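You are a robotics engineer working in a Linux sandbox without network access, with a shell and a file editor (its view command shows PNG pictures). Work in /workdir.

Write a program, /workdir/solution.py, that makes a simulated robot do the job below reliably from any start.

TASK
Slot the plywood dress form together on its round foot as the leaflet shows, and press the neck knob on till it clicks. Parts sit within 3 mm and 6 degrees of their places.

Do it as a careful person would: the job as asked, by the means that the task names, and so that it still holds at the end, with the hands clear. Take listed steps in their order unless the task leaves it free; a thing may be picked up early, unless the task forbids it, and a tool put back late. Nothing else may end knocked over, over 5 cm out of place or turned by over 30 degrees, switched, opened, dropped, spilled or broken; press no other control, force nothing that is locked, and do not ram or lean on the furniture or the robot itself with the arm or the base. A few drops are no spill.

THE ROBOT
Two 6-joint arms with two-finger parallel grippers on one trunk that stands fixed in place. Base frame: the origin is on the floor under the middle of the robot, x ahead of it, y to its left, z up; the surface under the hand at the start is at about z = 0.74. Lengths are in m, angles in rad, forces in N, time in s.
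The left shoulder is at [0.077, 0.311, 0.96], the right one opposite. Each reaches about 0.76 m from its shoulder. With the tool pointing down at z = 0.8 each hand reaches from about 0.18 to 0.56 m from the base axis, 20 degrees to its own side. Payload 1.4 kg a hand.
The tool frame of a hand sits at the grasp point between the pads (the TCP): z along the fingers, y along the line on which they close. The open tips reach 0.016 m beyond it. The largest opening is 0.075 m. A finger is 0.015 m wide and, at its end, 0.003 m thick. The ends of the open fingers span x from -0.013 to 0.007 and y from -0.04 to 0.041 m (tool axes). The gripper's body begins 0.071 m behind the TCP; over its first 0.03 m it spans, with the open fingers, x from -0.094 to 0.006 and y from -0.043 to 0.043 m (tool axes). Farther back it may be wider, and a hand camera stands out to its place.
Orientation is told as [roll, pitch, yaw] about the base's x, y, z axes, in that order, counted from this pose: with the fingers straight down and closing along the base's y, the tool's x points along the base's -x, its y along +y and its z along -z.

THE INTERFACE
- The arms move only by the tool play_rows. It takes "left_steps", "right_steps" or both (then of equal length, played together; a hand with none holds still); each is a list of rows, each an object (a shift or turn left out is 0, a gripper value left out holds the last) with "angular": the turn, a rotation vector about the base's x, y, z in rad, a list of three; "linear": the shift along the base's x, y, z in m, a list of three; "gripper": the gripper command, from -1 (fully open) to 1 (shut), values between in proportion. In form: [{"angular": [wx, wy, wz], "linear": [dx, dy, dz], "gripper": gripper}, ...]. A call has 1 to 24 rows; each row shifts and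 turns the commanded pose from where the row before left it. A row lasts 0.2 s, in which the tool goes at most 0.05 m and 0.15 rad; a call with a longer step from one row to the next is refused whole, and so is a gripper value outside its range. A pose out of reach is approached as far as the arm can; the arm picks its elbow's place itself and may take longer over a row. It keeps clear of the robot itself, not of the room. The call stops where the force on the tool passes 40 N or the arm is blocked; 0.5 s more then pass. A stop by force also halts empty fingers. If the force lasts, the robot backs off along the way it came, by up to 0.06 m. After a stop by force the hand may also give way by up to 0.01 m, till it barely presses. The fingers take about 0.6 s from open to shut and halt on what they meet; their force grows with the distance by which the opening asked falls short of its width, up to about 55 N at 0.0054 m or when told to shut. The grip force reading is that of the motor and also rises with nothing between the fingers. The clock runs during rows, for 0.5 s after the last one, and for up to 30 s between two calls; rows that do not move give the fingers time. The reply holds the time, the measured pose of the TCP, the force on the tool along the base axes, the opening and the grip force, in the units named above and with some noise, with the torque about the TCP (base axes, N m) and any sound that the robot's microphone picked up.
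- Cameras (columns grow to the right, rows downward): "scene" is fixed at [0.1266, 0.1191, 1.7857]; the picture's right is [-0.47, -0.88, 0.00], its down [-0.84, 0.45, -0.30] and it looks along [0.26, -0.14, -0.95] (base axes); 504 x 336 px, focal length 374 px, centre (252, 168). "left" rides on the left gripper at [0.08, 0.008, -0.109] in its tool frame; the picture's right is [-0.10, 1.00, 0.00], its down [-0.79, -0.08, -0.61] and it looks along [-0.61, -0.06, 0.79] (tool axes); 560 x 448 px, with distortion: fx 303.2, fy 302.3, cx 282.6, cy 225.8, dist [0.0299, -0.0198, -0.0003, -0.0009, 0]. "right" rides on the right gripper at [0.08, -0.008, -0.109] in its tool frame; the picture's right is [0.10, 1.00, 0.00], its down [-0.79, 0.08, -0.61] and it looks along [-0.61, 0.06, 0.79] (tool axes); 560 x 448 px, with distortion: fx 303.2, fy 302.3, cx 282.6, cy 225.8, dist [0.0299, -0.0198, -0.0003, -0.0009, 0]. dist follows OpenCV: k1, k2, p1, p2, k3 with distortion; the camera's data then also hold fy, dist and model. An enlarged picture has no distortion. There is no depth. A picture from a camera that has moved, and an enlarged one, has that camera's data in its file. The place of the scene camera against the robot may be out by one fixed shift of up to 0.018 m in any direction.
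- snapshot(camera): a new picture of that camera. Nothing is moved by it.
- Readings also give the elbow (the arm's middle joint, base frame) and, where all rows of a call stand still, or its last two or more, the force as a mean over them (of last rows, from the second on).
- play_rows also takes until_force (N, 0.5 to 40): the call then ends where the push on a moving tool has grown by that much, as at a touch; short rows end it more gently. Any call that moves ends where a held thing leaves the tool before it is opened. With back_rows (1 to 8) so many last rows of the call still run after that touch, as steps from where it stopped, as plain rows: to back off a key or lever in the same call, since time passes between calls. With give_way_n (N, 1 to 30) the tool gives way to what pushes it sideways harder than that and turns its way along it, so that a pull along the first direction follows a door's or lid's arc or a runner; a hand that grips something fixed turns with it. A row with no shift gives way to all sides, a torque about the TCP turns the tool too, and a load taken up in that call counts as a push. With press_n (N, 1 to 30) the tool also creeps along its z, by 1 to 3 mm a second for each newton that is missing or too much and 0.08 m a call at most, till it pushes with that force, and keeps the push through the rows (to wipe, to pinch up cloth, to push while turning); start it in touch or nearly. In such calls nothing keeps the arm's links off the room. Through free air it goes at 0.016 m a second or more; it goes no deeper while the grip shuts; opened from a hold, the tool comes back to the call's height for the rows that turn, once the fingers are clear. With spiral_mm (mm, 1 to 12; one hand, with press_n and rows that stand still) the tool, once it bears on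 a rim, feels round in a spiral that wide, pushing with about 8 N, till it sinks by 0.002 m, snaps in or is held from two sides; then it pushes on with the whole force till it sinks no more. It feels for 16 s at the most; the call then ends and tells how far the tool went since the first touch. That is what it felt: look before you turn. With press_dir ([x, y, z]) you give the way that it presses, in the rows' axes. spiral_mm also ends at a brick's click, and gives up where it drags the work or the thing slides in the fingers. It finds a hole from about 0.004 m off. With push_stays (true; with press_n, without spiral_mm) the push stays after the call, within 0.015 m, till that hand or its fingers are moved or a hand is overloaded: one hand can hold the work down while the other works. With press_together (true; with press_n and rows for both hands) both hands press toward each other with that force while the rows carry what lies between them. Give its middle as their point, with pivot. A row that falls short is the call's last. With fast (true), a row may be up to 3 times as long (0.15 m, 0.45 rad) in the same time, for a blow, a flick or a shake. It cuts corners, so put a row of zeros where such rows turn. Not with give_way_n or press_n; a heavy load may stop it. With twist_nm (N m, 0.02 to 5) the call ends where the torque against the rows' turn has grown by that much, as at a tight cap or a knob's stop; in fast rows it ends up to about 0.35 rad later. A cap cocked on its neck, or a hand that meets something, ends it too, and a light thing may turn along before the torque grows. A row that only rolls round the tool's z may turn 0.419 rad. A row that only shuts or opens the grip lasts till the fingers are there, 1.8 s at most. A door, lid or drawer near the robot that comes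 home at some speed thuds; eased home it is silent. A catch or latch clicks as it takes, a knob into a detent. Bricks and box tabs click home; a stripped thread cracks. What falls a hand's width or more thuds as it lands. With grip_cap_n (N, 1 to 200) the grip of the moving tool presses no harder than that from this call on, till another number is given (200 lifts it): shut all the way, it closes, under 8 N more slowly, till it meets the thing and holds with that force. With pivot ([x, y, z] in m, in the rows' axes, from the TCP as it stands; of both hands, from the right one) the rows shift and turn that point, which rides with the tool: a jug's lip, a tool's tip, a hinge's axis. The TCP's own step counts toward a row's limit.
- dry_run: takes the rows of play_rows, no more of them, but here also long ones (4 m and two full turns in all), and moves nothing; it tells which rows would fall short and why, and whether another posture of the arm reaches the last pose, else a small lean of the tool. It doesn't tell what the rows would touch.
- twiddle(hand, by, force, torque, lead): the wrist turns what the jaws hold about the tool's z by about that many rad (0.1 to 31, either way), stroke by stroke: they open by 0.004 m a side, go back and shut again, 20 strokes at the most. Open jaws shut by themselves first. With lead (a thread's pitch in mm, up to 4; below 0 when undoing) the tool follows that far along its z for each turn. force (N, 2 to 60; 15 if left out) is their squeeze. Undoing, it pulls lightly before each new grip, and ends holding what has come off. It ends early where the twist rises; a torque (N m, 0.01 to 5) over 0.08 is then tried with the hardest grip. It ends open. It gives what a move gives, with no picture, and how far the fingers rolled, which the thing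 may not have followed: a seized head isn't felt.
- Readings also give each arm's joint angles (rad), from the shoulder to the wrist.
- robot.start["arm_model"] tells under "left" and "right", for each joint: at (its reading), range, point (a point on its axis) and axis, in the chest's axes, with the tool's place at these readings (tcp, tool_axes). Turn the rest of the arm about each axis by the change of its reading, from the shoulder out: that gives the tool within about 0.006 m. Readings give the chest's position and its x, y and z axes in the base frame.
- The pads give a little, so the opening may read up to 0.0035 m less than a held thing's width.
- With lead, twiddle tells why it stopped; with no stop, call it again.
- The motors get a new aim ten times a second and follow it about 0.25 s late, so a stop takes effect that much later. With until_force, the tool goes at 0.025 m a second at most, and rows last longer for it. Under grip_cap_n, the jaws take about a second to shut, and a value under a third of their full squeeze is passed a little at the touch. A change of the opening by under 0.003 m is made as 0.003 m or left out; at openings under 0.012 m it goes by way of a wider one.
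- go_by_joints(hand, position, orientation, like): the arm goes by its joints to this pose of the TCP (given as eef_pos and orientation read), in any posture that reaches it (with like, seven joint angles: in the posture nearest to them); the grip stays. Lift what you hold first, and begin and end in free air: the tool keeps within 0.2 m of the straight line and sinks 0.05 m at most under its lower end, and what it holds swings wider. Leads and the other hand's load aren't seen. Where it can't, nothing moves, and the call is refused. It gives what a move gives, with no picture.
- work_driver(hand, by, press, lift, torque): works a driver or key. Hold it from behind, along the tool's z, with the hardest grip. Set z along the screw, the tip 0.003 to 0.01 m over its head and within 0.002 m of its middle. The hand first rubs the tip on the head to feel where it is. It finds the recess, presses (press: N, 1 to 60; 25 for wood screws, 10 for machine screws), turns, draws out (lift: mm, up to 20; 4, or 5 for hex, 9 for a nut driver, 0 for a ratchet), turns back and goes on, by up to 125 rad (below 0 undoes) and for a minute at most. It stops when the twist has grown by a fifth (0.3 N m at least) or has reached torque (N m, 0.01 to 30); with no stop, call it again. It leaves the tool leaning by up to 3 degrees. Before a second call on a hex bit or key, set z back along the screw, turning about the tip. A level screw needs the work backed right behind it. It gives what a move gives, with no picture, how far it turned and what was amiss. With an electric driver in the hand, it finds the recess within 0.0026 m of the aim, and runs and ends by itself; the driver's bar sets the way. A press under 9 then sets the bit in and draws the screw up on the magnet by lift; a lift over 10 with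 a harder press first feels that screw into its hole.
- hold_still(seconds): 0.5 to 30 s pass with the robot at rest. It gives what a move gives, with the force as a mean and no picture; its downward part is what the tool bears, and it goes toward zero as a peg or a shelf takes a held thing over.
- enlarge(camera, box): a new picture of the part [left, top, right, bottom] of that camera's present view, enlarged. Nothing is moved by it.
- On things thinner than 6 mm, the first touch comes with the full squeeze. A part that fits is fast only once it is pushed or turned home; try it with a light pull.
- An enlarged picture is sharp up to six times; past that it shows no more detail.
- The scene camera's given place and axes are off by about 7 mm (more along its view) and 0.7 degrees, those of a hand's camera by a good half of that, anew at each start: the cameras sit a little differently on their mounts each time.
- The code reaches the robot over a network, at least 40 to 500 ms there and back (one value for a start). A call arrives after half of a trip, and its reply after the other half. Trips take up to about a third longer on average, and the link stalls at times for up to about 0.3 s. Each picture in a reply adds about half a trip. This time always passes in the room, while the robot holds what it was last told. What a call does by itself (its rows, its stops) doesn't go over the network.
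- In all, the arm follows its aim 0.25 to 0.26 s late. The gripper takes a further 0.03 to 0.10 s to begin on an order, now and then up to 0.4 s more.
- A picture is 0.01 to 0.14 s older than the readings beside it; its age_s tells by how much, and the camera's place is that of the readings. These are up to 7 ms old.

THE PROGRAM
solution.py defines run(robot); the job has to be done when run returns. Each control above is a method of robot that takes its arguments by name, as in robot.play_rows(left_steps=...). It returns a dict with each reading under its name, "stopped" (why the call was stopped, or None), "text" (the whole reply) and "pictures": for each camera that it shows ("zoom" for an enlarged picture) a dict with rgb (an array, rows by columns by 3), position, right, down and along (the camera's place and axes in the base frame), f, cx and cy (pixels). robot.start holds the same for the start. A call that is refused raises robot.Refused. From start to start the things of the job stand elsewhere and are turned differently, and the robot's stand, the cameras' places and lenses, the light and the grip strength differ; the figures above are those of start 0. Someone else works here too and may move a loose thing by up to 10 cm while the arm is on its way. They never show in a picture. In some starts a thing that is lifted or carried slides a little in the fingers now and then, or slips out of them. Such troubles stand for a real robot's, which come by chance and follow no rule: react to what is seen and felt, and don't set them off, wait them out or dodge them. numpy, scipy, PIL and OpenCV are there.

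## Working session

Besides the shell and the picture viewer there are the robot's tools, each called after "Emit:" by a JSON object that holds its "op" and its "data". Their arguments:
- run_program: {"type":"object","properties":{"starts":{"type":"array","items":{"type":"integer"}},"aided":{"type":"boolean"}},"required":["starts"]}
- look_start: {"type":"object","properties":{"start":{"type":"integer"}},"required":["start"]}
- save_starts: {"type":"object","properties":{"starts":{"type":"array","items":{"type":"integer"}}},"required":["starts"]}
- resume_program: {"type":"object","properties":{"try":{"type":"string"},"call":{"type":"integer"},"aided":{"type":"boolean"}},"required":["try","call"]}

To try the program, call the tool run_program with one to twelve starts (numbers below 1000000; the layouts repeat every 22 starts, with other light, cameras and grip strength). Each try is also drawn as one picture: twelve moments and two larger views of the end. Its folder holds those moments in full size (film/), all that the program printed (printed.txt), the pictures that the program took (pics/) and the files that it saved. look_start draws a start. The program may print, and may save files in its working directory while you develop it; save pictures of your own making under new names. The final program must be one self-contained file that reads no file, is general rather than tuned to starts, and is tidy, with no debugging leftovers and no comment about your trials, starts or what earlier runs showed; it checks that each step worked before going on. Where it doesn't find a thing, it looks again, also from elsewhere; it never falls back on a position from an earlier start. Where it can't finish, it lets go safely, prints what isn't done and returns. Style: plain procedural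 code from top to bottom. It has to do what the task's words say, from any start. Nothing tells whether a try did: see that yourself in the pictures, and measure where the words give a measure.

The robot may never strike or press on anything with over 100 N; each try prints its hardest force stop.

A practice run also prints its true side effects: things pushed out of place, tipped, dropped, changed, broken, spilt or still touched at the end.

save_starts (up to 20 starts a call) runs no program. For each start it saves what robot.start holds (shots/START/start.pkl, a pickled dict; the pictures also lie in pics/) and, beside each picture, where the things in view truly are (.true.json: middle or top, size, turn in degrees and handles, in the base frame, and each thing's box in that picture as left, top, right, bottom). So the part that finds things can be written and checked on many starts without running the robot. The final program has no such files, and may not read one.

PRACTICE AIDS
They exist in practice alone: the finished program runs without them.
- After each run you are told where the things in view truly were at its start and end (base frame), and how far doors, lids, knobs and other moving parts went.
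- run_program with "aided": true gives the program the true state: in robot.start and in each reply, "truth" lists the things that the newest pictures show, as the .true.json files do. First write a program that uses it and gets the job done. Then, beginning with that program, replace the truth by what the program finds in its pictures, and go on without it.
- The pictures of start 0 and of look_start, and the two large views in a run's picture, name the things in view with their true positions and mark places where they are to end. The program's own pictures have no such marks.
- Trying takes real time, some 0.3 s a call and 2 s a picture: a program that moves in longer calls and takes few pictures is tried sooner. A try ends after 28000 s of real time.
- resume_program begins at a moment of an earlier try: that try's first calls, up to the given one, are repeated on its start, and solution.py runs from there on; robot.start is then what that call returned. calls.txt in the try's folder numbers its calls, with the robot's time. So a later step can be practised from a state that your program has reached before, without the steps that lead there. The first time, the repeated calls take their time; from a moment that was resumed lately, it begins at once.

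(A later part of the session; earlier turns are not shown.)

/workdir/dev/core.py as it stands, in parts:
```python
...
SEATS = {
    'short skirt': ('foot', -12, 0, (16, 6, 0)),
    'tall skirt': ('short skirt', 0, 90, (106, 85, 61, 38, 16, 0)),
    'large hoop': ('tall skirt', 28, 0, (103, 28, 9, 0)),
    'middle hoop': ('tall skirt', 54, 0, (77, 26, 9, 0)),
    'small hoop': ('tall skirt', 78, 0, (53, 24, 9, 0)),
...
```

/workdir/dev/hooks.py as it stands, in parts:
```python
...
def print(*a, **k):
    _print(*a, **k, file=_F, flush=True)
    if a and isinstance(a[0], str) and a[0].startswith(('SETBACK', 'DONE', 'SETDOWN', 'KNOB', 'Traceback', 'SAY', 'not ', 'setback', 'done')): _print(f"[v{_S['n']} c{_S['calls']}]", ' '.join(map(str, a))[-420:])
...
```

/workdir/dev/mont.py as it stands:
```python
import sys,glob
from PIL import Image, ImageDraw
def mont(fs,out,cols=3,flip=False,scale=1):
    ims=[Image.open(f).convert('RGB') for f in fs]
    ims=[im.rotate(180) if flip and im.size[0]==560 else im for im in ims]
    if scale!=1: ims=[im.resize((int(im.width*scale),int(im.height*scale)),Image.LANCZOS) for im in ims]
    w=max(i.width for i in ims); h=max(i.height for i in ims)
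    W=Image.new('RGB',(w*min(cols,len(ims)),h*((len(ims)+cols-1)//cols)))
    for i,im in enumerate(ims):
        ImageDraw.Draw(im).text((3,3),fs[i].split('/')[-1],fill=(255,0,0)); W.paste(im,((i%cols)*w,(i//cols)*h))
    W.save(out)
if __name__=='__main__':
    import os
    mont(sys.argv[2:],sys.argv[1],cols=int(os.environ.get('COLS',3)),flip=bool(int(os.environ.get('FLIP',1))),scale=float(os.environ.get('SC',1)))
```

Emit:
{"op": "run_program", "data": {"starts": [91010,82000,82001,82002,82003,82004]}}

```text
start 91010: the program ran to its end; ended at 813 s after 553 calls; force stops 0; side effects: none; picture: runs/052_start91010/film.png
truly, at the start (base frame, m): weighted round foot middle [0.576, 0.028, 0.751], turned -31.0 degrees; short skirt panel middle [0.469, 0.255, 0.799], turned -90.0 degrees; tall skirt panel middle [0.624, 0.256, 0.811], turned -90.0 degrees; wide bodice panel middle [0.548, 0.305, 0.792], turned -90.0 degrees; narrow bodice panel middle [0.549, 0.204, 0.78], turned -90.0 degrees; large hoop middle [0.61, -0.215, 0.758], turned -90.0 degrees; middle hoop middle [0.47, -0.267, 0.758], turned -90.0 degrees; small hoop middle [0.5, -0.14, 0.758], turned -90.0 degrees; neck knob middle [0.411, -0.115, 0.761], turned -156.0 degrees; dress hoop board middle [0.54, -0.205, 0.748], turned -90.0 degrees; dress panel board middle [0.529, 0.255, 0.75], turned -90.0 degrees; cardboard base middle [0.54, -0.424, 0.745], turned 94.0 degrees
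truly, at the end (base frame, m): weighted round foot middle [0.579, 0.027, 0.751], turned -73.0 degrees; short skirt panel middle [0.579, 0.027, 0.801], turned -163.0 degrees; tall skirt panel middle [0.579, 0.027, 0.813], turned -74.0 degrees; wide bodice panel middle [0.579, 0.027, 0.896], turned -164.0 degrees; narrow bodice panel middle [0.579, 0.03, 0.908], turned -74.0 degrees; large hoop middle [0.578, 0.027, 0.78], turned -36.0 degrees; middle hoop middle [0.579, 0.028, 0.806], turned -57.0 degrees; small hoop middle [0.58, 0.027, 0.83], turned -52.0 degrees; neck knob middle [0.58, 0.027, 0.941], turned -81.0 degrees; cardboard base middle [0.54, -0.424, 0.745], turned 94.0 degrees; dress panel board middle [0.528, 0.255, 0.75], turned -90.0 degrees; dress hoop board middle [0.54, -0.205, 0.748], turned -90.0 degrees
[v51 c141] SAY turned -44
[v199 c550] done: the knob has clicked
views 199 calls 553 real 706 sim 813.2

start 82000: the program ran to its end; ended at 1143 s after 620 calls; force stops 0; side effects: none; picture: runs/052_start82000/film.png
truly, at the start (base frame, m): weighted round foot middle [0.461, 0.086, 0.751], turned 167.0 degrees; short skirt panel middle [0.456, 0.322, 0.799], turned -89.0 degrees; tall skirt panel middle [0.611, 0.323, 0.811], turned -89.0 degrees; wide bodice panel middle [0.536, 0.373, 0.792], turned -89.0 degrees; narrow bodice panel middle [0.537, 0.271, 0.78], turned -89.0 degrees; large hoop middle [0.61, -0.165, 0.758], turned -90.0 degrees; middle hoop middle [0.47, -0.217, 0.758], turned -90.0 degrees; small hoop middle [0.5, -0.09, 0.758], turned -90.0 degrees; neck knob middle [0.441, 0.007, 0.753], turned 156.0 degrees; dress hoop board middle [0.54, -0.155, 0.748], turned -90.0 degrees; dress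 panel board middle [0.516, 0.322, 0.75], turned -89.0 degrees
truly, at the end (base frame, m): weighted round foot middle [0.459, 0.087, 0.751], turned 177.0 degrees; short skirt panel middle [0.46, 0.086, 0.801], turned -93.0 degrees; tall skirt panel middle [0.46, 0.086, 0.813], turned 177.0 degrees; wide bodice panel middle [0.46, 0.086, 0.896], turned -94.0 degrees; narrow bodice panel middle [0.463, 0.086, 0.908], turned 176.0 degrees; large hoop middle [0.459, 0.086, 0.78], turned -43.0 degrees; middle hoop middle [0.46, 0.086, 0.806], turned 26.0 degrees; small hoop middle [0.459, 0.087, 0.83], turned -37.0 degrees; neck knob middle [0.46, 0.086, 0.941], turned 130.0 degrees; cardboard base middle [0.516, -0.401, 0.745], turned 75.0 degrees; dress panel board middle [0.516, 0.322, 0.75], turned -89.0 degrees; dress hoop board middle [0.541, -0.155, 0.748], turned -90.0 degrees
[v11 c43] SETDOWN knob [0.35 0.26 0.75] 2
[v33 c111] SAY turned 12
[v66 c199] SAY DROP large hoop dir 306 r 13
[v66 c202] setback: the large hoop slipped out of the fingers
[v70 c233] SAY found large hoop after 2 views [ 7.72 -7.34 40.54] tilt 24 toward -48
[v74 c252] SETDOWN large hoop [ 0.35 -0.1   0.75] 3
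[v80 c283] SAY DROP large hoop dir 38 r 5
[v80 c286] setback: the large hoop slipped out of the fingers
[v80 c289] SAY None ['left hand out of reach, approached as far as the arm can: row 6 (row 6: joint 4 at its end']
[v80 c290] setback: the left hand was held up
[v81 c296] SAY found large hoop after 1 views [ 9.    6.39 40.96] tilt 24 toward 43
[v103 c366] SAY DROP middle hoop dir 352 r 4
[v103 c369] setback: the middle hoop slipped out of the fingers
[v106 c393] SAY found middle hoop after 1 views [ 0.22 -0.42 56.03] tilt 0 toward 166
[v111 c414] SAY DROP small hoop dir 310 r 7
[v111 c417] setback: the small hoop slipped out of the fingers
[v114 c441] SAY found small hoop after 1 views [-0.28 -0.18 79.42] tilt 1 toward 160
[v173 c617] done: the knob has clicked
views 173 calls 620 real 923 sim 1142.9

start 82001: the program ran to its end; ended at 2636 s after 1304 calls; force stops 0; side effects: none; picture: runs/052_start82001/film.png
truly, at the start (base frame, m): weighted round foot middle [0.487, 0.07, 0.751], turned 27.0 degrees; short skirt panel middle [0.448, 0.314, 0.799], turned -73.0 degrees; tall skirt panel middle [0.597, 0.358, 0.811], turned -73.0 degrees; wide bodice panel middle [0.511, 0.385, 0.792], turned -73.0 degrees; narrow bodice panel middle [0.54, 0.287, 0.78], turned -73.0 degrees; large hoop middle [0.622, -0.167, 0.758], turned -90.0 degrees; middle hoop middle [0.482, -0.219, 0.758], turned -90.0 degrees; small hoop middle [0.512, -0.092, 0.758], turned -90.0 degrees; neck knob middle [0.363, -0.184, 0.753], turned 105.0 degrees; cardboard base middle [0.539, -0.407, 0.745], turned 101.0 degrees; dress panel board middle [0.506, 0.331, 0.75], turned -73.0 degrees
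truly, at the end (base frame, m): weighted round foot middle [0.487, 0.071, 0.751], turned 16.0 degrees; short skirt panel middle [0.487, 0.071, 0.801], turned -163.0 degrees; tall skirt panel middle [0.487, 0.071, 0.813], turned -74.0 degrees; wide bodice panel middle [0.486, 0.071, 0.896], turned -164.0 degrees; narrow bodice panel middle [0.689, 0.12, 0.742], turned -140.0 degrees; large hoop middle [0.486, 0.071, 0.78], turned -82.0 degrees; middle hoop middle [0.486, 0.07, 0.806], turned -176.0 degrees; small hoop middle [0.486, 0.071, 0.83], turned -34.0 degrees; neck knob middle [0.353, 0.059, 0.753], turned -30.0 degrees; dress panel board middle [0.505, 0.331, 0.75], turned -73.0 degrees; cardboard base middle [0.539, -0.407, 0.745], turned 101.0 degrees; dress hoop board middle [0.552, -0.157, 0.748], turned -90.0 degrees
 the narrow bodice
[v234 c889] SAY found narrow bodice after 1 views [200.5   49.69  -6.85] tilt 0 toward 130
[v234 c892] setback: there is no way to take the narrow bodice
[v238 c916] SAY found narrow bodice after 1 views [200.86  49.73  -7.18] tilt 0 toward 130
[v238 c919] setback: there is no way to take the narrow bodice
[v242 c943] SAY found narrow bodice after 1 views [200.21  49.51  -6.66] tilt 1 toward 130
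[v242 c946] setback: there is no way to take the narrow bodice
[v246 c970] SAY found narrow bodice after 1 views [201.03  49.63  -6.87] tilt 0 toward 130
[v246 c973] setback: there is no way to take the narrow bodice
[v250 c997] SAY found narrow bodice after 1 views [201.11  49.29  -7.37] tilt 0 toward 130
[v250 c1000] setback: there is no way to take the narrow bodice
[v254 c1024] SAY found narrow bodice after 1 views [201.47  49.28  -7.73] tilt 0 toward 130
[v254 c1027] setback: there is no way to take the narrow bodice
[v258 c1051] SAY found narrow bodice after 1 views [201.18  49.17  -7.22] tilt 0 toward 130
[v258 c1054] setback: there is no way to take the narrow bodice
[v262 c1078] SAY found narrow bodice after 1 views [200.92  48.75  -7.7 ] tilt 1 toward 130
[v262 c1081] setback: there is no way to take the narrow bodice
[v266 c1105] SAY found narrow bodice after 1 views [200.95  49.36  -7.5 ] tilt 0 toward 130
[v266 c1108] setback: there is no way to take the narrow bodice
[v270 c1132] SAY found narrow bodice after 1 views [201.    49.19  -7.33] tilt 0 toward 130
[v270 c1135] setback: there is no way to take the narrow bodice
[v274 c1159] SAY found narrow bodice after 1 views [201.16  49.23  -7.75] tilt 0 toward 130
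[v274 c1162] setback: there is no way to take the narrow bodice
[v278 c1186] SAY found narrow bodice after 1 views [200.61  49.15  -7.06] tilt 0 toward 130
[v278 c1189] setback: there is no way to take the narrow bodice
[v282 c1213] SAY found narrow bodice after 1 views [201.22  49.49  -7.22] tilt 0 toward 130
[v282 c1216] setback: there is no way to take the narrow bodice
[v286 c1240] SAY found narrow bodice after 1 views [201.59  49.05  -8.11] tilt 0 toward 130
[v286 c1243] setback: there is no way to take the narrow bodice
[v290 c1267] SAY found narrow bodice after 1 views [201.37  49.02  -7.65] tilt 0 toward 129
[v290 c1270] setback: there is no way to take the narrow bodice
[v295 c1301] not done: not in its seat: narrow bodice, knob
[v295 c1301] not done: the knob has not clicked
views 295 calls 1304 real 1690 sim 2635.5

start 82002: the program ran to its end; ended at 1364 s after 757 calls; force stops 0; side effects: none; picture: runs/052_start82002/film.png
truly, at the start (base frame, m): weighted round foot middle [0.518, 0.025, 0.751], turned -72.0 degrees; short skirt panel middle [0.455, 0.262, 0.799], turned -91.0 degrees; tall skirt panel middle [0.61, 0.258, 0.811], turned -91.0 degrees; wide bodice panel middle [0.536, 0.31, 0.792], turned -91.0 degrees; narrow bodice panel middle [0.534, 0.208, 0.78], turned -91.0 degrees; large hoop middle [0.61, -0.215, 0.758], turned -90.0 degrees; middle hoop middle [0.47, -0.267, 0.758], turned -90.0 degrees; small hoop middle [0.5, -0.14, 0.758], turned -90.0 degrees; neck knob middle [0.554, -0.306, 0.761], turned 139.0 degrees; cardboard base middle [0.498, -0.429, 0.745], turned 100.0 degrees; dress panel board middle [0.515, 0.26, 0.75], turned -91.0 degrees
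truly, at the end (base frame, m): weighted round foot middle [0.518, 0.023, 0.751], turned -73.0 degrees; short skirt panel middle [0.517, 0.023, 0.801], turned -163.0 degrees; tall skirt panel middle [0.517, 0.023, 0.813], turned -73.0 degrees; wide bodice panel middle [0.518, 0.023, 0.896], turned -162.0 degrees; narrow bodice panel middle [0.517, 0.026, 0.908], turned -72.0 degrees; large hoop middle [0.517, 0.023, 0.78], turned 40.0 degrees; middle hoop middle [0.517, 0.023, 0.806], turned 35.0 degrees; small hoop middle [0.518, 0.024, 0.83], turned -26.0 degrees; neck knob middle [0.518, 0.023, 0.941], turned -148.0 degrees; cardboard base middle [0.498, -0.429, 0.745], turned 100.0 degrees; dress panel board middle [0.515, 0.26, 0.75], turned -91.0 degrees; dress hoop board middle [0.54, -0.205, 0.748], turned -90.0 degrees
[v58 c167] SETDOWN large hoop [0.35 0.02 0.75] 2
[v65 c199] SAY DROP large hoop dir 4 r 17
[v65 c202] setback: the large hoop slipped out of the fingers
[v71 c245] SAY found large hoop after 4 views [13.47  0.24 54.1 ] tilt 38 toward -11
[v76 c269] SAY DROP large hoop dir 33 r 10
[v76 c272] setback: the large hoop slipped out of the fingers
[v79 c295] SAY found large hoop after 1 views [ 6.75  6.29 41.48] tilt 24 toward 63
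[v99 c361] SAY DROP middle hoop dir 209 r 16
[v99 c364] setback: the middle hoop slipped out of the fingers
[v102 c387] SAY found middle hoop after 1 views [  0.26 -12.42  60.26] tilt 29 toward -118
[v107 c416] SETDOWN middle hoop [ 0.35 -0.1   0.75] 2
[v109 c423] SAY found middle hoop after 1 views [-171.15 -122.79   -8.62] tilt 0 toward -99
[v114 c445] SAY DROP middle hoop dir 174 r 7
[v114 c448] setback: the middle hoop slipped out of the fingers
[v117 c470] SAY found middle hoop after 1 views [-8.36  2.85 66.19] tilt 30 toward 153
[v137 c533] SAY DROP small hoop dir 190 r 5
[v137 c536] setback: the small hoop slipped out of the fingers
[v140 c562] SAY found small hoop after 1 views [ 1.03 -0.64 78.72] tilt 0 toward 165
[v203 c754] done: the knob has clicked
views 203 calls 757 real 1265 sim 1363.8

start 82003: the program ran to its end; ended at 1252 s after 716 calls; force stops 0; side effects: none; picture: runs/052_start82003/film.png
truly, at the start (base frame, m): weighted round foot middle [0.476, 0.0, 0.751], turned -79.0 degrees; short skirt panel middle [0.457, 0.272, 0.799], turned -88.0 degrees; tall skirt panel middle [0.612, 0.277, 0.811], turned -88.0 degrees; wide bodice panel middle [0.536, 0.325, 0.792], turned -88.0 degrees; narrow bodice panel middle [0.539, 0.223, 0.78], turned -88.0 degrees; large hoop middle [0.616, -0.223, 0.758], turned -90.0 degrees; middle hoop middle [0.476, -0.274, 0.758], turned -90.0 degrees; small hoop middle [0.507, -0.147, 0.758], turned -90.0 degrees; neck knob middle [0.571, -0.312, 0.761], turned -125.0 degrees; cardboard base middle [0.503, -0.433, 0.745], turned 79.0 degrees; dress panel board middle [0.517, 0.274, 0.75], turned -88.0 degrees
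truly, at the end (base frame, m): weighted round foot middle [0.476, 0.0, 0.751], turned -79.0 degrees; short skirt panel middle [0.476, 0.0, 0.801], turned -169.0 degrees; tall skirt panel middle [0.476, 0.0, 0.813], turned -79.0 degrees; wide bodice panel middle [0.476, 0.0, 0.896], turned -168.0 degrees; narrow bodice panel middle [0.476, 0.004, 0.908], turned -78.0 degrees; large hoop middle [0.476, 0.001, 0.78], turned -126.0 degrees; middle hoop middle [0.476, 0.001, 0.806], turned -126.0 degrees; small hoop middle [0.477, 0.0, 0.83], turned -34.0 degrees; neck knob middle [0.476, 0.0, 0.941], turned -67.0 degrees; cardboard base middle [0.503, -0.433, 0.745], turned 79.0 degrees; dress panel board middle [0.516, 0.274, 0.75], turned -88.0 degrees; dress hoop board middle [0.546, -0.212, 0.748], turned -90.0 degrees
[v50 c141] SAY DROP large hoop dir 337 r 7
[v50 c144] setback: the large hoop slipped out of the fingers
[v53 c168] SAY found large hoop after 1 views [ 2.88 -0.04 43.19] tilt 16 toward 12
[v58 c191] SAY DROP large hoop dir 237 r 20
[v58 c194] setback: the large hoop slipped out of the fingers
[v61 c217] SAY found large hoop after 1 views [ -4.47 -12.5   53.28] tilt 42 toward -121
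[v65 c238] SETDOWN large hoop [0.35 0.06 0.75] 2
[v90 c312] SAY DROP middle hoop dir 82 r 14
[v90 c315] setback: the middle hoop slipped out of the fingers
[v94 c349] SAY found middle hoop after 2 views [ 2.86  8.51 66.55] tilt 29 toward 56
[v98 c367] SETDOWN middle hoop [0.35 0.1  0.75] 2
[v104 c399] SAY DROP middle hoop dir 22 r 9
[v104 c402] setback: the middle hoop slipped out of the fingers
[v107 c425] SAY found middle hoop after 1 views [ 9.03  2.34 66.99] tilt 22 toward 16
[v133 c504] SAY DROP small hoop dir 56 r 7
[v133 c507] setback: the small hoop slipped out of the fingers
[v136 c531] SAY found small hoop after 1 views [-0.8  -0.92 80.36] tilt 0 toward -153
[v201 c713] done: the knob has clicked
views 201 calls 716 real 1227 sim 1252.1

start 82004: the program ran to its end; ended at 1464 s after 777 calls; force stops 0; side effects: none; picture: runs/052_start82004/film.png
truly, at the start (base frame, m): weighted round foot middle [0.531, 0.041, 0.751], turned -117.0 degrees; short skirt panel middle [0.469, 0.301, 0.799], turned -100.0 degrees; tall skirt panel middle [0.622, 0.274, 0.811], turned -100.0 degrees; wide bodice panel middle [0.557, 0.336, 0.792], turned -100.0 degrees; narrow bodice panel middle [0.539, 0.236, 0.78], turned -100.0 degrees; large hoop middle [0.606, -0.212, 0.758], turned -89.0 degrees; middle hoop middle [0.467, -0.266, 0.758], turned -89.0 degrees; small hoop middle [0.494, -0.139, 0.758], turned -89.0 degrees; neck knob middle [0.362, -0.288, 0.753], turned -15.0 degrees; dress hoop board middle [0.535, -0.203, 0.748], turned -89.0 degrees; dress panel board middle [0.528, 0.291, 0.75], turned -100.0 degrees
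truly, at the end (base frame, m): weighted round foot middle [0.533, 0.039, 0.751], turned -71.0 degrees; short skirt panel middle [0.533, 0.039, 0.801], turned -71.0 degrees; tall skirt panel middle [0.533, 0.039, 0.813], turned -161.0 degrees; wide bodice panel middle [0.534, 0.039, 0.896], turned -71.0 degrees; narrow bodice panel middle [0.537, 0.04, 0.908], turned -161.0 degrees; large hoop middle [0.532, 0.04, 0.78], turned 153.0 degrees; middle hoop middle [0.533, 0.039, 0.806], turned 147.0 degrees; small hoop middle [0.533, 0.039, 0.83], turned -33.0 degrees; neck knob middle [0.534, 0.039, 0.942], turned 97.0 degrees; dress panel board middle [0.528, 0.291, 0.75], turned -100.0 degrees; dress hoop board middle [0.535, -0.203, 0.748], turned -89.0 degrees; cardboard base middle [0.622, -0.46, 0.745], turned 95.0 degrees
[v19 c60] SETDOWN knob [0.35 0.02 0.75] 1
[v39 c122] SAY turned 48
[v78 c218] SAY DROP large hoop dir 121 r 11
[v78 c221] setback: the large hoop slipped out of the fingers
[v81 c246] SAY found large hoop after 1 views [-7.17  5.63 41.16] tilt 24 toward 155
[v86 c269] SAY DROP large hoop dir 205 r 16
[v86 c272] setback: the large hoop slipped out of the fingers
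[v89 c295] SAY found large hoop after 1 views [-11.06  -5.63  55.13] tilt 35 toward -149
[v111 c361] SAY DROP middle hoop dir 154 r 12
[v111 c364] setback: the middle hoop slipped out of the fingers
[v114 c389] SAY found middle hoop after 1 views [-8.38  4.37 66.28] tilt 29 toward 155
[v118 c408] SETDOWN middle hoop [ 0.35 -0.14  0.75] 9
[v124 c433] SAY DROP middle hoop dir 96 r 7
[v124 c436] setback: the middle hoop slipped out of the fingers
[v127 c459] SAY found middle hoop after 1 views [ 3.8   7.91 65.81] tilt 29 toward 65
[v131 c477] SETDOWN middle hoop [0.39 0.14 0.75] 14
[v135 c500] setback: the middle hoop slipped out of the fingers
[v138 c520] SAY found middle hoop after 1 views [-209.01  149.97   -8.85] tilt 0 toward 32
[v158 c580] SAY DROP small hoop dir 10 r 5
[v158 c583] setback: the small hoop slipped out of the fingers
[v161 c608] SAY found small hoop after 1 views [-0.04 -0.22 78.9 ] tilt 0 toward -178
[v215 c775] done: the knob has clicked
views 215 calls 778 real 1352 sim 1463.5
```

```bash
cd /workdir; grep -v "no way to take\|found narrow bodice after 1" runs/052_start82001/printed.txt | cut -c1-200; cat dev/lg.sh; ls runs | tail -3
```

```text
[v12 c49] SETDOWN knob [0.35 0.06 0.75] 3
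[v53 c167] SAY DROP large hoop dir 50 r 8
[v53 c170] setback: the large hoop slipped out of the fingers
[v56 c193] SAY found large hoop after 1 views [ 6.88  4.6  42.31] tilt 20 toward 58
[v61 c214] SAY DROP large hoop dir 108 r 14
[v61 c217] setback: the large hoop slipped out of the fingers
[v64 c240] SAY found large hoop after 1 views [-4.31  8.27 42.42] tilt 18 toward 113
[v84 c305] SAY DROP middle hoop dir 237 r 15
[v84 c308] setback: the middle hoop slipped out of the fingers
[v87 c331] SAY found middle hoop after 1 views [-3.1  -7.92 66.22] tilt 29 toward -109
[v92 c353] SAY DROP middle hoop dir 329 r 16
[v92 c356] setback: the middle hoop slipped out of the fingers
[v97 c393] SAY found middle hoop after 3 views [ 9.04 -3.43 65.61] tilt 29 toward -18
[v119 c458] SAY DROP small hoop dir 187 r 5
[v119 c461] setback: the small hoop slipped out of the fingers
[v122 c486] SAY found small hoop after 1 views [-1.66  0.75 80.59] tilt 0 toward -177
[v166 c590] setback: the narrow bodice did not stay in its seat
[v192 c712] SAY found wide bodice after 22 views [-179.21  -89.3    11.95] tilt 90 toward 25
[v198 c736] SETDOWN wide bodice [ 0.35 -0.02  0.77] 65
[v203 c760] SAY turned -12
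[v227 c842] SAY found narrow bodice after 7 views [199.35  49.27  -6.92] tilt 0 toward 130
[v295 c1301] not done: not in its seat: narrow bodice, knob
[v295 c1301] not done: the knob has not clicked
views 295 calls 1304 real 1690 sim 2635.5
#!/bin/bash
# lg.sh run from_view to_view [grep -v pattern]
awk -v a=$2 -v b=$3 '/^-- view/{n=$3} n>=a && n<=b' /workdir/runs/$1/log.txt | grep -v -E "${4:-^$}" | sed -E 's/ +/ /g; s/\[ /[/g' | cut -c1-${W:-170}
052_start82003
052_start82004
052_start91010
```

View /workdir/runs/052_start82001/film.png

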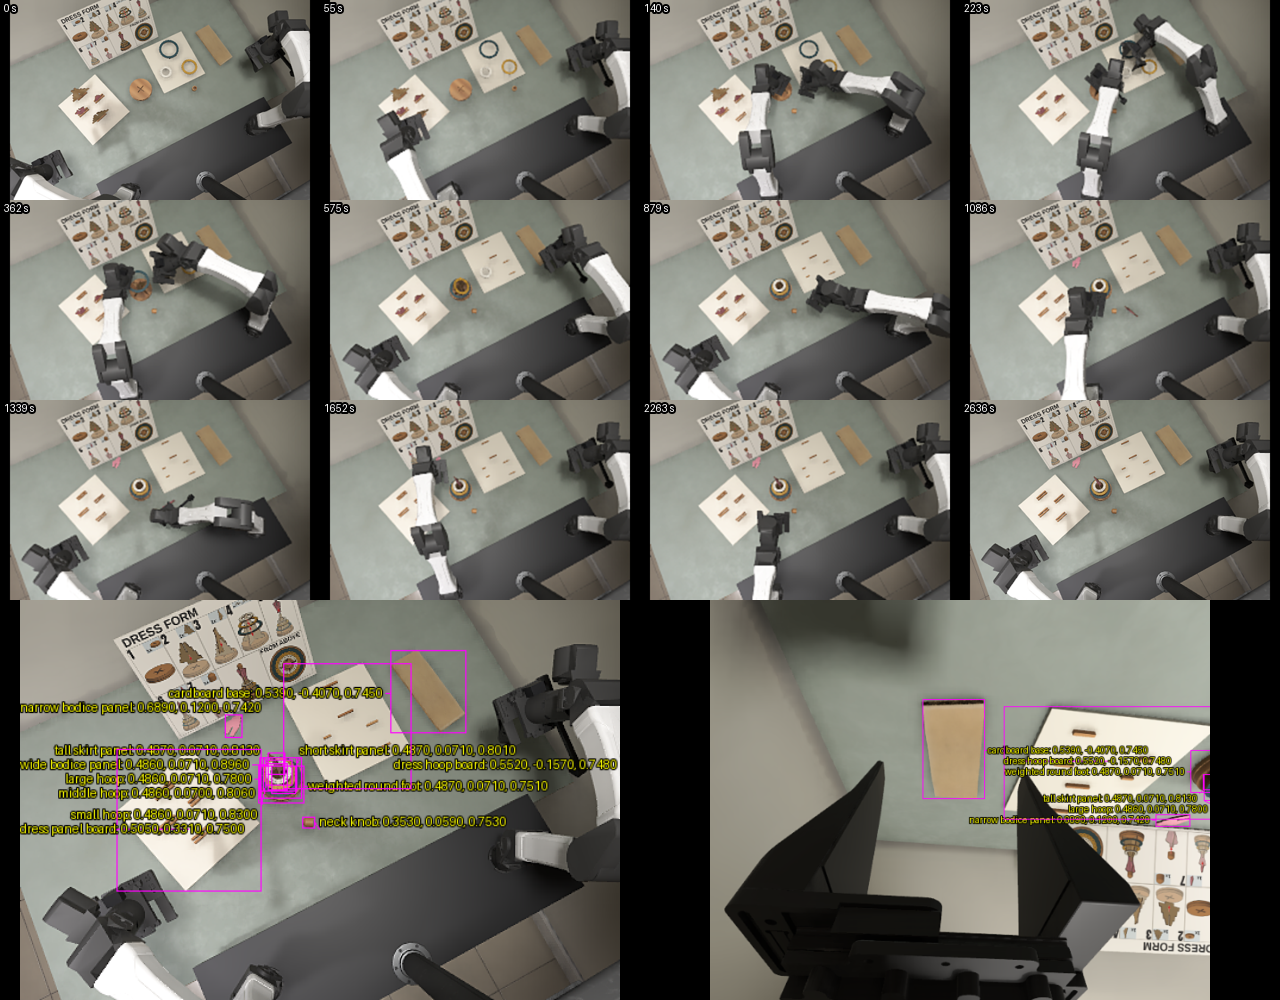

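```bash
cd /workdir; W=200 dev/lg.sh 052_start82001 146 168 "saw (foot|short skirt|large hoop|middle hoop|small hoop)" | head -120
```

```text
-- view 146 left f=576 call 555 t=757
 saw narrow bodice n1 sup 0.89 col 1.00 share 0.92 off [-0.27 0.08 -0.17] [-0.09 0. 0.05]
 saw wide bodice n1 sup 0.96 col 1.00 share 0.52 off [-0.93 0. -0.6 ] [-0.22 -0.56 -0.37]
LOWER narrow bodice True h 69.1 aside 1.14 angle 0.15 lag 2.2
 play left 6 rows [0.28 1.16 -1.07] at [484.1 72.3 1013.7] F [-1.7, 1.4, -1.3] open 0.0148 lag 2 
-- view 147 right f=1102 call 557 t=759
 saw narrow bodice n1 sup 0.95 col 1.00 share 0.82 off [0.15 0.47 -0.05] [-0.18 0.65 0. ]
 saw wide bodice n1 sup 0.94 col 1.00 share 0.75 off [0.63 -0.27 0.53] [-0.02 -0.03 0.25]
-- view 148 left f=576 call 558 t=763
 saw narrow bodice n1 sup 0.92 col 1.00 share 0.92 off [-0.23 0.04 -0.1 ] [-0.04 -0.11 0.02]
 saw wide bodice n1 sup 0.99 col 1.00 share 0.54 off [-0.98 0.1 -0.63] [0.07 -0.85 -0.26]
LOWER narrow bodice True h 67.8 aside 0.77 angle 0.39 lag 1.7
 play left 5 rows [0.8 -0.09 -23.85] at [484.6 72.1 989.8] F [1.0, -0.9, 0.1] open 0.0148 lag 2 
-- view 149 right f=1124 call 560 t=766
 saw narrow bodice n1 sup 0.92 col 0.99 share 0.65 off [0.23 0.49 -0.09] [-0.52 0.28 -0.2 ]
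 saw wide bodice n1 sup 0.95 col 1.00 share 0.71 off [0.82 -0.22 0.73] [-0.19 -0.21 0.34]
 saw tall skirt n1 sup 0.89 col 0.67 share 0.08 off [-0.06 0.05 0.32] [0.01 -0.02 -0.11]
-- view 150 left f=577 call 561 t=767
 saw narrow bodice n1 sup 0.94 col 0.98 share 0.73 off [-0.15 -0.08 0.03] [0.04 -0.01 0.03]
 saw wide bodice n1 sup 0.94 col 1.00 share 0.53 off [1.27 -0.1 1.49] [0.68 1.67 -0.01]
 saw tall skirt n1 sup 0.90 col 0.96 share 0.06 off [-0. -0.05 -0.25] [0.12 0.13 0.01]
LOWER narrow bodice True h 43.9 aside 0.88 angle 2.55 lag 1.7
 play left 6 rows [1.42 -1.05 0.59] at [486.3 72.4 991.7] F [0.5, -0.8, 1.0] open 0.0148 lag 2 
 play left 6 rows [-0.3 -1.44 -1.32] at [486.3 71.3 990.1] F [0.4, -0.8, 0.2] open 0.0148 lag 2 
-- view 151 right f=1123 call 564 t=771
 saw narrow bodice n1 sup 0.95 col 0.97 share 0.65 off [0.1 0.28 -0.09] [0.12 -0.56 0.44]
 saw wide bodice n1 sup 0.94 col 0.99 share 0.74 off [-0.54 -0.54 -0.91] [-0.36 0.01 -0.1 ]
 saw tall skirt n1 sup 0.87 col 0.68 share 0.08 off [-0.01 -0.07 0.04] [-0.13 -0.04 -0.25]
-- view 152 left f=577 call 565 t=773
 saw narrow bodice n1 sup 0.91 col 1.00 share 0.74 off [-0.09 -0.04 0.01] [-0.02 0.08 0.03]
 saw wide bodice n1 sup 1.00 col 1.00 share 0.55 off [-0.39 -0.16 -0.16] [-0.6 -0.79 0.09]
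 saw tall skirt n1 sup 1.00 col 0.98 share 0.06 off [-0.08 -0.16 0.07] [-0.22 0.18 -0.04]
LOWER narrow bodice True h 43.7 aside 2.03 angle 1.03 lag 1.7
 play left 4 rows [-2.32 -1.37 -15.83] at [487.3 70.5 985.6] F [0.8, -1.7, 3.7] open 0.0148 lag 14 
-- view 153 right f=1130 call 567 t=775
 saw narrow bodice n1 sup 0.97 col 1.00 share 0.66 off [0.08 0.26 0.11] [0.21 -0.54 0.22]
 saw wide bodice n1 sup 0.94 col 1.00 share 0.75 off [0.09 1.82 -0.43] [0.81 -0.9 -0.18]
 saw tall skirt n1 sup 0.95 col 0.61 share 0.09 off [-0.23 0.16 0.32] [-0.15 -0.24 -0.2 ]
-- view 154 left f=577 call 568 t=777
 saw narrow bodice n1 sup 0.88 col 1.00 share 0.72 off [-0.12 0.04 0.11] [-0.06 0.14 0.08]
 saw wide bodice n1 sup 0.89 col 1.00 share 0.56 off [0.23 -0.12 0.62] [-0.67 -0.9 0.1 ]
 saw tall skirt n1 sup 0.97 col 0.96 share 0.06 off [-0.1 -0.12 -0.12] [-0.06 0.2 -0.03]
LOWER narrow bodice True h 40.0 aside 3.21 angle 3.38 lag 13.6
 play left 2 rows [3.87 0.64 12.99] at [487.2 70.7 986.7] F [-2.1, 3.2, -1.7] open 0.0148 lag 1 
 play left 1 rows [0.02 0.02 5.02] at [487.5 71.4 992.4] F [-3.1, 3.0, -2.4] open 0.0148 lag 1 
-- view 155 right f=1104 call 571 t=779
 saw narrow bodice n1 sup 0.95 col 0.97 share 0.73 off [0.29 0.32 0.04] [-0.15 0.45 -0.75]
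 saw wide bodice n1 sup 0.96 col 1.00 share 0.75 off [-0.39 0.23 -0.44] [0.31 0.79 5.2 ]
 MISS tall skirt n2 sup 0.95 col 0.70 share 0.09 off [-0.73 -0.38 0.55] [-1.02 0.25 -2.97]
-- view 156 left f=577 call 572 t=781
 saw narrow bodice n1 sup 0.89 col 1.00 share 0.79 off [-0.18 0.12 0.22] [-0.09 -0.02 0.02]
 saw wide bodice n1 sup 0.98 col 1.00 share 0.55 off [0.4 0.25 -0.63] [0.81 -1.17 0.21]
LOWER narrow bodice True h 42.2 aside 2.68 angle 3.75 lag 1.0
 play left 7 rows [1.78 -0.17 2.08] at [489.5 70.7 997.7] F [2.2, -2.4, 1.8] open 0.0148 lag 4 
 play left 5 rows [-0.22 0.52 -3.22] at [489.6 70. 992.3] F [0.4, -0.2, 0.8] open 0.0148 lag 2 
 play left 6 rows [-0.25 0.97 1.74] at [489.3 70.9 991.7] F [2.8, -2.4, 1.4] open 0.0148 lag 2 
-- view 157 right f=1116 call 576 t=786
 saw narrow bodice n1 sup 0.94 col 1.00 share 0.71 off [0.38 0.32 -0.01] [-0.81 0.12 -1.77]
 MISS wide bodice n3 sup 0.02 col 1.00 share 0.20 off [-7.76 -1.1 10.82] [2.58 16.82 29.4 ]
 saw tall skirt n1 sup 0.89 col 0.93 share 0.09 off [-0.82 -0.14 -0.06] [-1.06 0.23 -2.24]
-- view 158 left f=578 call 577 t=788
 saw narrow bodice n1 sup 0.92 col 1.00 share 0.71 off [-0.03 -0.07 -0.04] [0.08 0.09 0.06]
 MISS wide bodice n3 sup 0.19 col 1.00 share 0.68 off [9.62 2.93 -13.9 ] [1.46 -12.12 5.92]
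 saw tall skirt n1 sup 0.93 col 0.99 share 0.06 off [0.11 0.55 0.48] [0.61 -0.22 -0.28]
LOWER narrow bodice True h 40.3 aside 1.30 angle 0.64 lag 1.5
 play left 3 rows [-1.6 0.76 -12.35] at [487.7 71.5 978.5] F [1.6, -1.3, 0.6] open 0.0148 lag 2 
-- view 159 right f=1197 call 579 t=790
 saw narrow bodice n1 sup 0.96 col 1.00 share 0.55 off [-0.07 -0.18 0.08] [1.03 -1.19 0.67]
 MISS wide bodice n3 sup 0.08 col 1.00 share 0.49 off [1.04 3.43 29.75] [6.68 10.71 4.69]
 saw tall skirt n1 sup 0.95 col 0.85 share 0.09 off [-0.25 0.16 -0.24] [-0.53 -0.48 -0.35]
-- view 160 left f=578 call 580 t=792
 saw narrow bodice n1 sup 0.90 col 1.00 share 0.69 off [-0.02 0. -0.06] [-0.01 0.22 0.04]
 MISS wide bodice n3 sup 0.06 col 1.00 share 1.00 off [17.37 -3.01 -8.56] [-3.49 -33.86 5.07]
 saw tall skirt n1 sup 0.98 col 0.98 share 0.09 off [-0.15 -0.09 0.34] [-0.47 0.35 0.02]
LOWER narrow bodice True h 28.1 aside 1.02 angle 0.15 lag 2.1
 play left 6 rows [-0.49 -0.89 -0.04] at [487.1 71.3 978.9] F [1.4, -1.4, -0.6] open 0.0148 lag 1 
-- view 161 right f=1188 call 582 t=796
 saw narrow bodice n1 sup 0.96 col 1.00 share 0.57 off [0.14 0.08 0.04] [0.67 -0.26 -0.17]
 MISS wide bodice n3 sup 0.03 col 1.00 share 0.25 off [2.91 10.94 3.38] [9.7 5.57 16.05]
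 saw tall skirt n1 sup 0.95 col 0.93 share 0.09 off [-0.13 0.14 -0.12] [-0.29 -0.46 -0.1 ]
-- view 162 left f=578 call 583 t=798
 saw narrow bodice n1 sup 0.91 col 1.00 share 0.69 off [-0.08 0.02 -0.1 ] [-0.04 0.1 0.05]
 MISS wide bodice n3 sup 0.02 col 1.00 share 1.00 off [7.64 0.79 4.59] [-0.64 -21.15 1.42]
 saw tall skirt n1 sup 0.96 col 0.95 share 0.09 off [-0.01 -0.02 0.24] [-0.04 0. 0.08]
LOWER narrow bodice True h 28.5 aside 0.72 angle 0.16 lag 1.4
 play left 6 rows [-0.26 -1.25 -29.46] at [487. 70.1 952.6] F [4.8, -4.7, 0.5] open 0.0148 lag 2 
-- view 163 right f=1366 call 585 t=801
 saw narrow bodice n1 sup 0.98 col 1.00 share 0.43 off [-0.01 -0.12 0.18] [0.05 -0.31 -0.18]
 MISS wide bodice n3 sup 0.10 col 0.68 share 0.32 off [-0.82 -0.68 27.78] [-4.24 -0.31 -3.7 ]
 saw short skirt n2 sup 0.84 col 0.98 share 0.07 off [-0.13 0.13 0.23] [0.04 0.14 0.03]
 saw tall skirt n1 sup 0.94 col 0.85 share 0.10 off [-0.14 0.15 -0.12] [-0.21 -0.37 -0.12]
 saw small hoop n1 sup 1.12 col 1.00 share 0.12 off [-0.13 -0.11 0.02] [0.03 0.2 0.2 ]
-- view 164 left f=602 call 586 t=803
 saw narrow bodice n1 sup 0.88 col 1.00 share 0.68 off [-0.12 -0.03 -0.03] [0.02 0. 0.02]
 MISS wide bodice n3 sup 0.51 col 1.00 share 0.39 off [-0.24 2.58 1.08] [4.73 0.2 -10.61]
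 saw tall skirt n2 sup 0.80 col 0.79 share 0.20 off [-0.14 -0.09 0.49] [-0.45 0.19 0.41]
 saw small hoop n1 sup 1.15 col 0.76 share 0.14 off [-0.08 -0.07 0.07] [0.33 0.28 0.16]
LOWER narrow bodice True h 1.8 aside 0.46 angle 0.35 lag 2.4
 play left 1 rows [0. 0. 0.] 0.19999999999999996 at [488. 70.5 951. ] F [1.0, -1.9, 1.0] open 0.0296 lag 2 
 play left 6 rows [0.12 0.32 40.01] at [487.2 70.4 991.4] F [-5.0, 4.9, -2.4] open 0.0296 lag 1 
-- view 165 right f=1364 call 589 t=807
 MISS narrow bodice n3 sup 0.12 col 0.05 share 0.99 off [-22.59 -11.43 2.43] [-24.99 28.31 -8.6 ]
 MISS wide bodice n3 sup 0.07 col 0.03 share 0.90 off [20.97 -0.08 5.87] [-8.86 -15.03 -7.38]
 saw short skirt n1 sup 0.87 col 0.97 share 0.07 off [-0.09 0.08 0.21] [-0.01 0.03 -0.21]
 saw tall skirt n1 sup 0.94 col 0.84 share 0.10 off [-0.1 0.3 -0.34] [-0.31 -0.45 -0.33]
 saw small hoop n1 sup 1.09 col 1.00 share 0.12 off [-0.08 -0.1 -0.15] [-0.07 0.27 0.12]
-- view 166 left f=835 call 590 t=809
 MISS narrow bodice n3 sup 0.26 col 0.04 share 0.79 off [-3.79 1.06 10.61] [13.95 11.93 2.94]
 MISS wide bodice n3 sup 0.02 col 1.00 share 1.00 off [10.78 -1.87 -9.35] [-3.99 -22.65 5.28]
 saw tall skirt n1 sup 1.00 col 0.98 share 0.06 off [-0.09 0.07 0.05] [0.17 0.2 -0.27]
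LOWER narrow bodice False h 1.8 aside 0.46 angle 0.34 lag 1.4
setback: the narrow bodice did not stay in its seat
 play left 1 rows [0.91 -0.59 0.92] at [489.4 70.8 993.7] F [4.8, -4.9, 2.2] open 0.0296 lag 3 
 play right 1 rows [0.28 0.5 -0.01] at [440.7 -139. 1047.4] F [-1.4, 0.3, -0.9] open 0.0745 lag 1 
 play right 16 rows [-151.63 -278.11 -56.22] at [290.6 -417. 990.1] F [3.1, -1.9, 3.0] open 0.0745 lag 2 
 play left 1 rows [0. 0. 0.] -1.0 at [488.1 70. 991.9] F [-0.4, 0.3, -0.6] open 0.0751 lag 2 
 play left 8 rows [-105.87 17.32 53.45] at [383.2 85.7 1045.7] F [1.8, -0.1, 0.6] open 0.0751 lag 3 
-- view 167 left f=1360 call 598 t=815
 MISS narrow bodice n3 sup 0.19 col 0.09 share 0.63 off [9.47 -6.97 2.96] [0.67 -9.25 2.55]
 saw tall skirt n1 sup 0.97 col 1.00 share 0.08 off [0.11 -0.21 0.22] [2.1 -1.31 -0.33]
```

```bash
cd /workdir/runs/052_start82001; FLIP=0 COLS=5 SC=0.6 python3 /workdir/dev/mont.py /tmp/m1.png $(for i in $(seq 152 166); do printf "v%03d.jpg " $i; done)
```

```text
(no output)
```

View /tmp/m1.png

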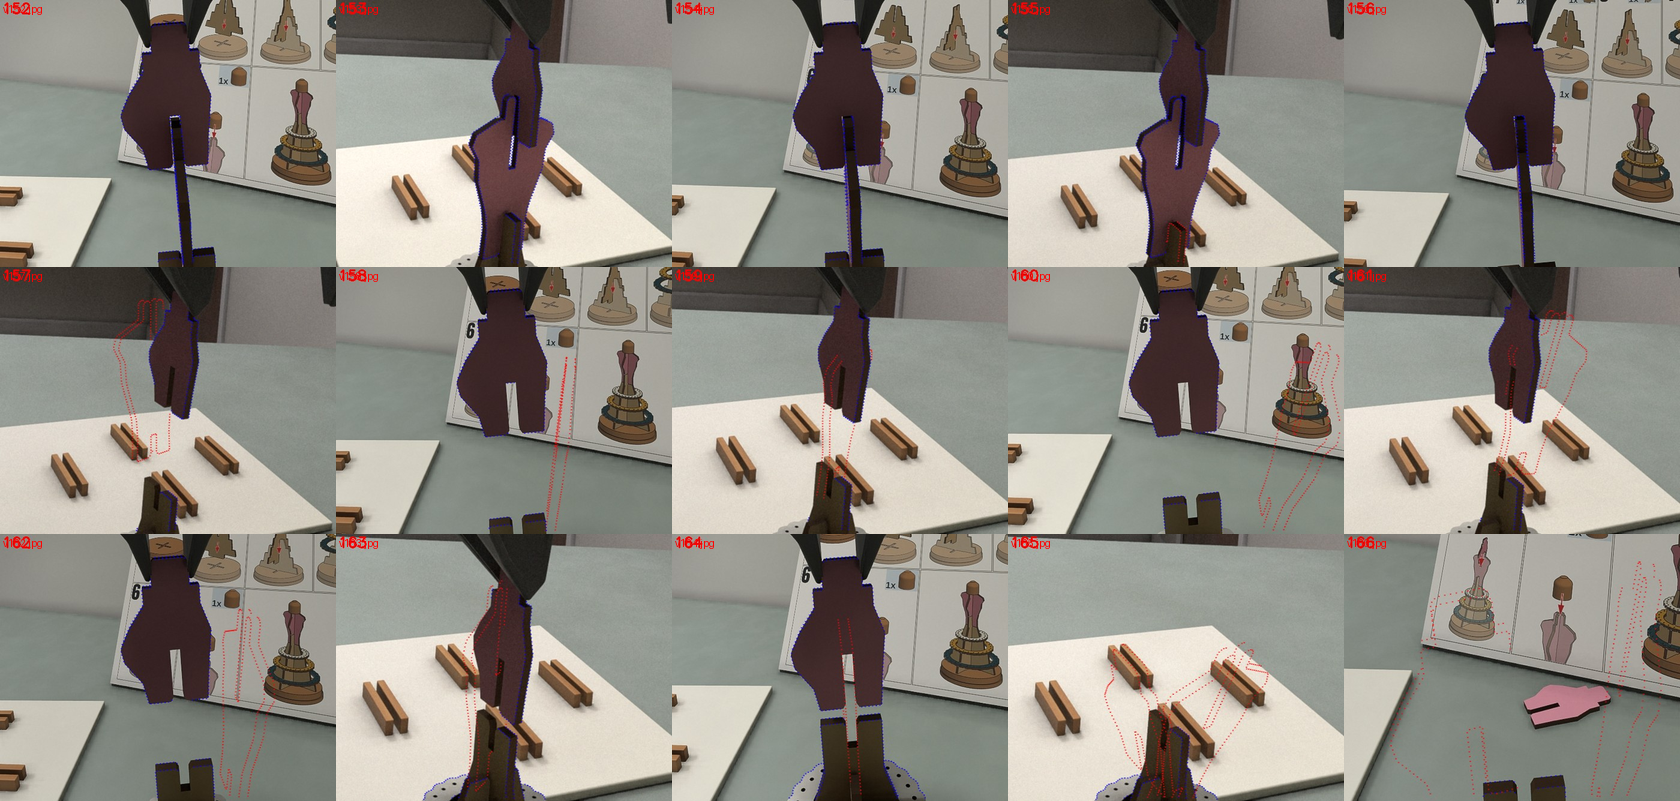

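```bash
cd /workdir; cat > /tmp/st.py <<'EOF'
import re,glob,sys,collections,numpy as np
sys.path.insert(0,'/workdir/dev')
from core import SEATS
runs=sorted(glob.glob('/workdir/runs/0[345][0-9]_*/log.txt'))
runs=[r for r in runs if int(r.split('/')[-2][:3])>=31]
tot=collections.Counter(); miss=collections.Counter(); jams=collections.defaultdict(list); nfit=collections.Counter(); missl=[]
for r in runs:
    L=open(r).read().split('\n'); views=[]; cur=None; last=None
    for l in L:
        if l.startswith('-- view'): cur=[int(l.split()[2]),set()]; views.append(cur)
        elif l.startswith('   saw ') and cur: cur[1].add(re.match(r'   saw (.*?) n\d',l).group(1))
        elif l.startswith('LOWER'):
            m=re.match(r'LOWER (.*?) (True|False) h (\S+) aside (\S+) angle (\S+) lag (\S+)',l)
            n=m.group(1); h,a,an,lg=map(float,m.groups()[2:]); tot[n]+=1
            b=SEATS[n][0]
            if m.group(2)=='True' and not any(b in v[1] for v in views[-2:]): miss[n]+=1; missl.append((r.split('/')[-2],n,views[-1][0],h))
            if lg>=12 and all(not (s-3<h<s+2.5) for s in SEATS[n][3]): jams[n].append((r.split('/')[-2][:3]+':'+r.split('/')[-2][9:],views[-1][0],h,a,an,'prev',last))
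            if last is None or last[0]!=n: nfit[n]+=1
            last=(n,h,a,an)
print(len(runs),tot,miss,nfit)
print(missl[:40])
for n in jams:
    print(n,len(jams[n]))
    for j in jams[n][:14]: print('   ',*j[:5],j[6][1:])
EOF
python3 /tmp/st.py
```

```text
46 Counter({'tall skirt': 408, 'narrow bodice': 288, 'large hoop': 246, 'middle hoop': 239, 'wide bodice': 191, 'small hoop': 188, 'short skirt': 183, 'knob': 145}) Counter({'tall skirt': 408, 'narrow bodice': 287, 'large hoop': 246, 'middle hoop': 239, 'wide bodice': 191, 'small hoop': 188, 'short skirt': 183, 'knob': 145}) Counter({'wide bodice': 31, 'short skirt': 30, 'tall skirt': 30, 'middle hoop': 30, 'narrow bodice': 30, 'large hoop': 29, 'small hoop': 29, 'knob': 28})
[('047_start90011', 'short skirt', 13, 30.9), ('047_start90011', 'short skirt', 15, 17.3), ('047_start90011', 'short skirt', 17, 5.7), ('047_start90011', 'short skirt', 19, 0.1), ('047_start90011', 'short skirt', 21, 0.1), ('047_start90011', 'tall skirt', 34, 119.1), ('047_start90011', 'tall skirt', 36, 106.1), ('047_start90011', 'tall skirt', 38, 84.3), ('047_start90011', 'tall skirt', 40, 61.0), ('047_start90011', 'tall skirt', 42, 44.6), ('047_start90011', 'tall skirt', 44, 35.1), ('047_start90011', 'tall skirt', 46, 15.3), ('047_start90011', 'tall skirt', 48, 0.7), ('047_start90011', 'tall skirt', 50, 0.1), ('047_start90011', 'large hoop', 61, 120.9), ('047_start90011', 'large hoop', 63, 102.1), ('047_start90011', 'large hoop', 65, 27.8), ('047_start90011', 'large hoop', 67, 29.4), ('047_start90011', 'large hoop', 69, 7.2), ('047_start90011', 'large hoop', 71, 7.7), ('047_start90011', 'large hoop', 73, 0.2), ('047_start90011', 'large hoop', 75, 0.1), ('047_start90011', 'middle hoop', 80, 77.1), ('047_start90011', 'middle hoop', 82, 78.1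), ('047_start90011', 'middle hoop', 84, 77.8), ('047_start90011', 'middle hoop', 86, 76.4), ('047_start90011', 'middle hoop', 88, 25.7), ('047_start90011', 'middle hoop', 90, 9.8), ('047_start90011', 'middle hoop', 92, 0.0), ('047_start90011', 'middle hoop', 94, -0.0), ('047_start90011', 'small hoop', 99, 69.2), ('047_start90011', 'small hoop', 101, 51.8), ('047_start90011', 'small hoop', 103, 24.8), ('047_start90011', 'small hoop', 105, 24.0), ('047_start90011', 'small hoop', 107, 7.6), ('047_start90011', 'small hoop', 109, -0.0), ('047_start90011', 'small hoop', 111, -0.0), ('047_start90011', 'wide bodice', 117, 41.0), ('047_start90011', 'wide bodice', 119, 28.6), ('047_start90011', 'wide bodice', 121, 15.6)]
tall skirt 23
    047:90013 55 10.1 0.74 0.4 (16.5, 0.51, 0.19)
    047:90013 61 4.6 1.18 0.48 (10.3, 0.67, 0.5)
    047:90014 42 56.5 1.56 2.67 (60.4, 0.81, 0.57)
    047:90015 54 11.9 1.44 1.03 (16.9, 0.24, 0.6)
    047:90015 62 11.6 1.22 0.81 (12.4, 1.32, 0.83)
    047:90015 68 11.3 1.41 0.82 (11.3, 1.12, 0.86)
    047:90020 52 9.8 0.38 0.7 (16.9, 0.57, 0.6)
    047:90022 49 56.5 0.77 1.93 (62.8, 2.09, 0.39)
    047:90022 55 56.7 2.93 0.81 (59.3, 1.08, 0.36)
    047:90022 61 56.5 1.99 0.9 (62.4, 1.13, 0.28)
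    047:90022 67 56.5 3.07 0.68 (58.6, 0.88, 0.35)
    050:81001 73 9.3 1.2 1.1 (15.3, 0.1, 0.17)
    050:81001 79 9.9 0.71 0.2 (14.8, 0.29, 0.31)
    050:81005 51 11.8 1.06 0.53 (16.7, 0.32, 0.28)
narrow bodice 8
    047:90015 171 39.5 3.54 2.87 (39.6, 3.5, 3.89)
    047:90015 181 39.9 1.43 3.29 (39.6, 3.35, 2.61)
    047:90018 162 24.0 1.76 4.69 (28.1, 0.5, 0.6)
    047:90018 168 23.7 4.08 2.33 (26.8, 4.22, 1.34)
    047:90018 174 23.4 1.58 3.01 (27.4, 1.95, 0.7)
    047:90020 161 9.3 0.9 2.34 (10.6, 0.84, 2.58)
    050:81009 198 23.7 1.96 1.95 (26.9, 1.27, 0.39)
    052:82001 154 40.0 3.21 3.38 (43.7, 2.03, 1.03)
large hoop 1
    047:90016 86 2.6 0.92 0.59 (2.8, 0.83, 0.56)
short skirt 2
    052:91010 27 11.8 0.58 4.5 (11.9, 1.22, 0.21)
    052:91010 35 12.3 2.63 4.36 (12.2, 2.73, 0.22)
```

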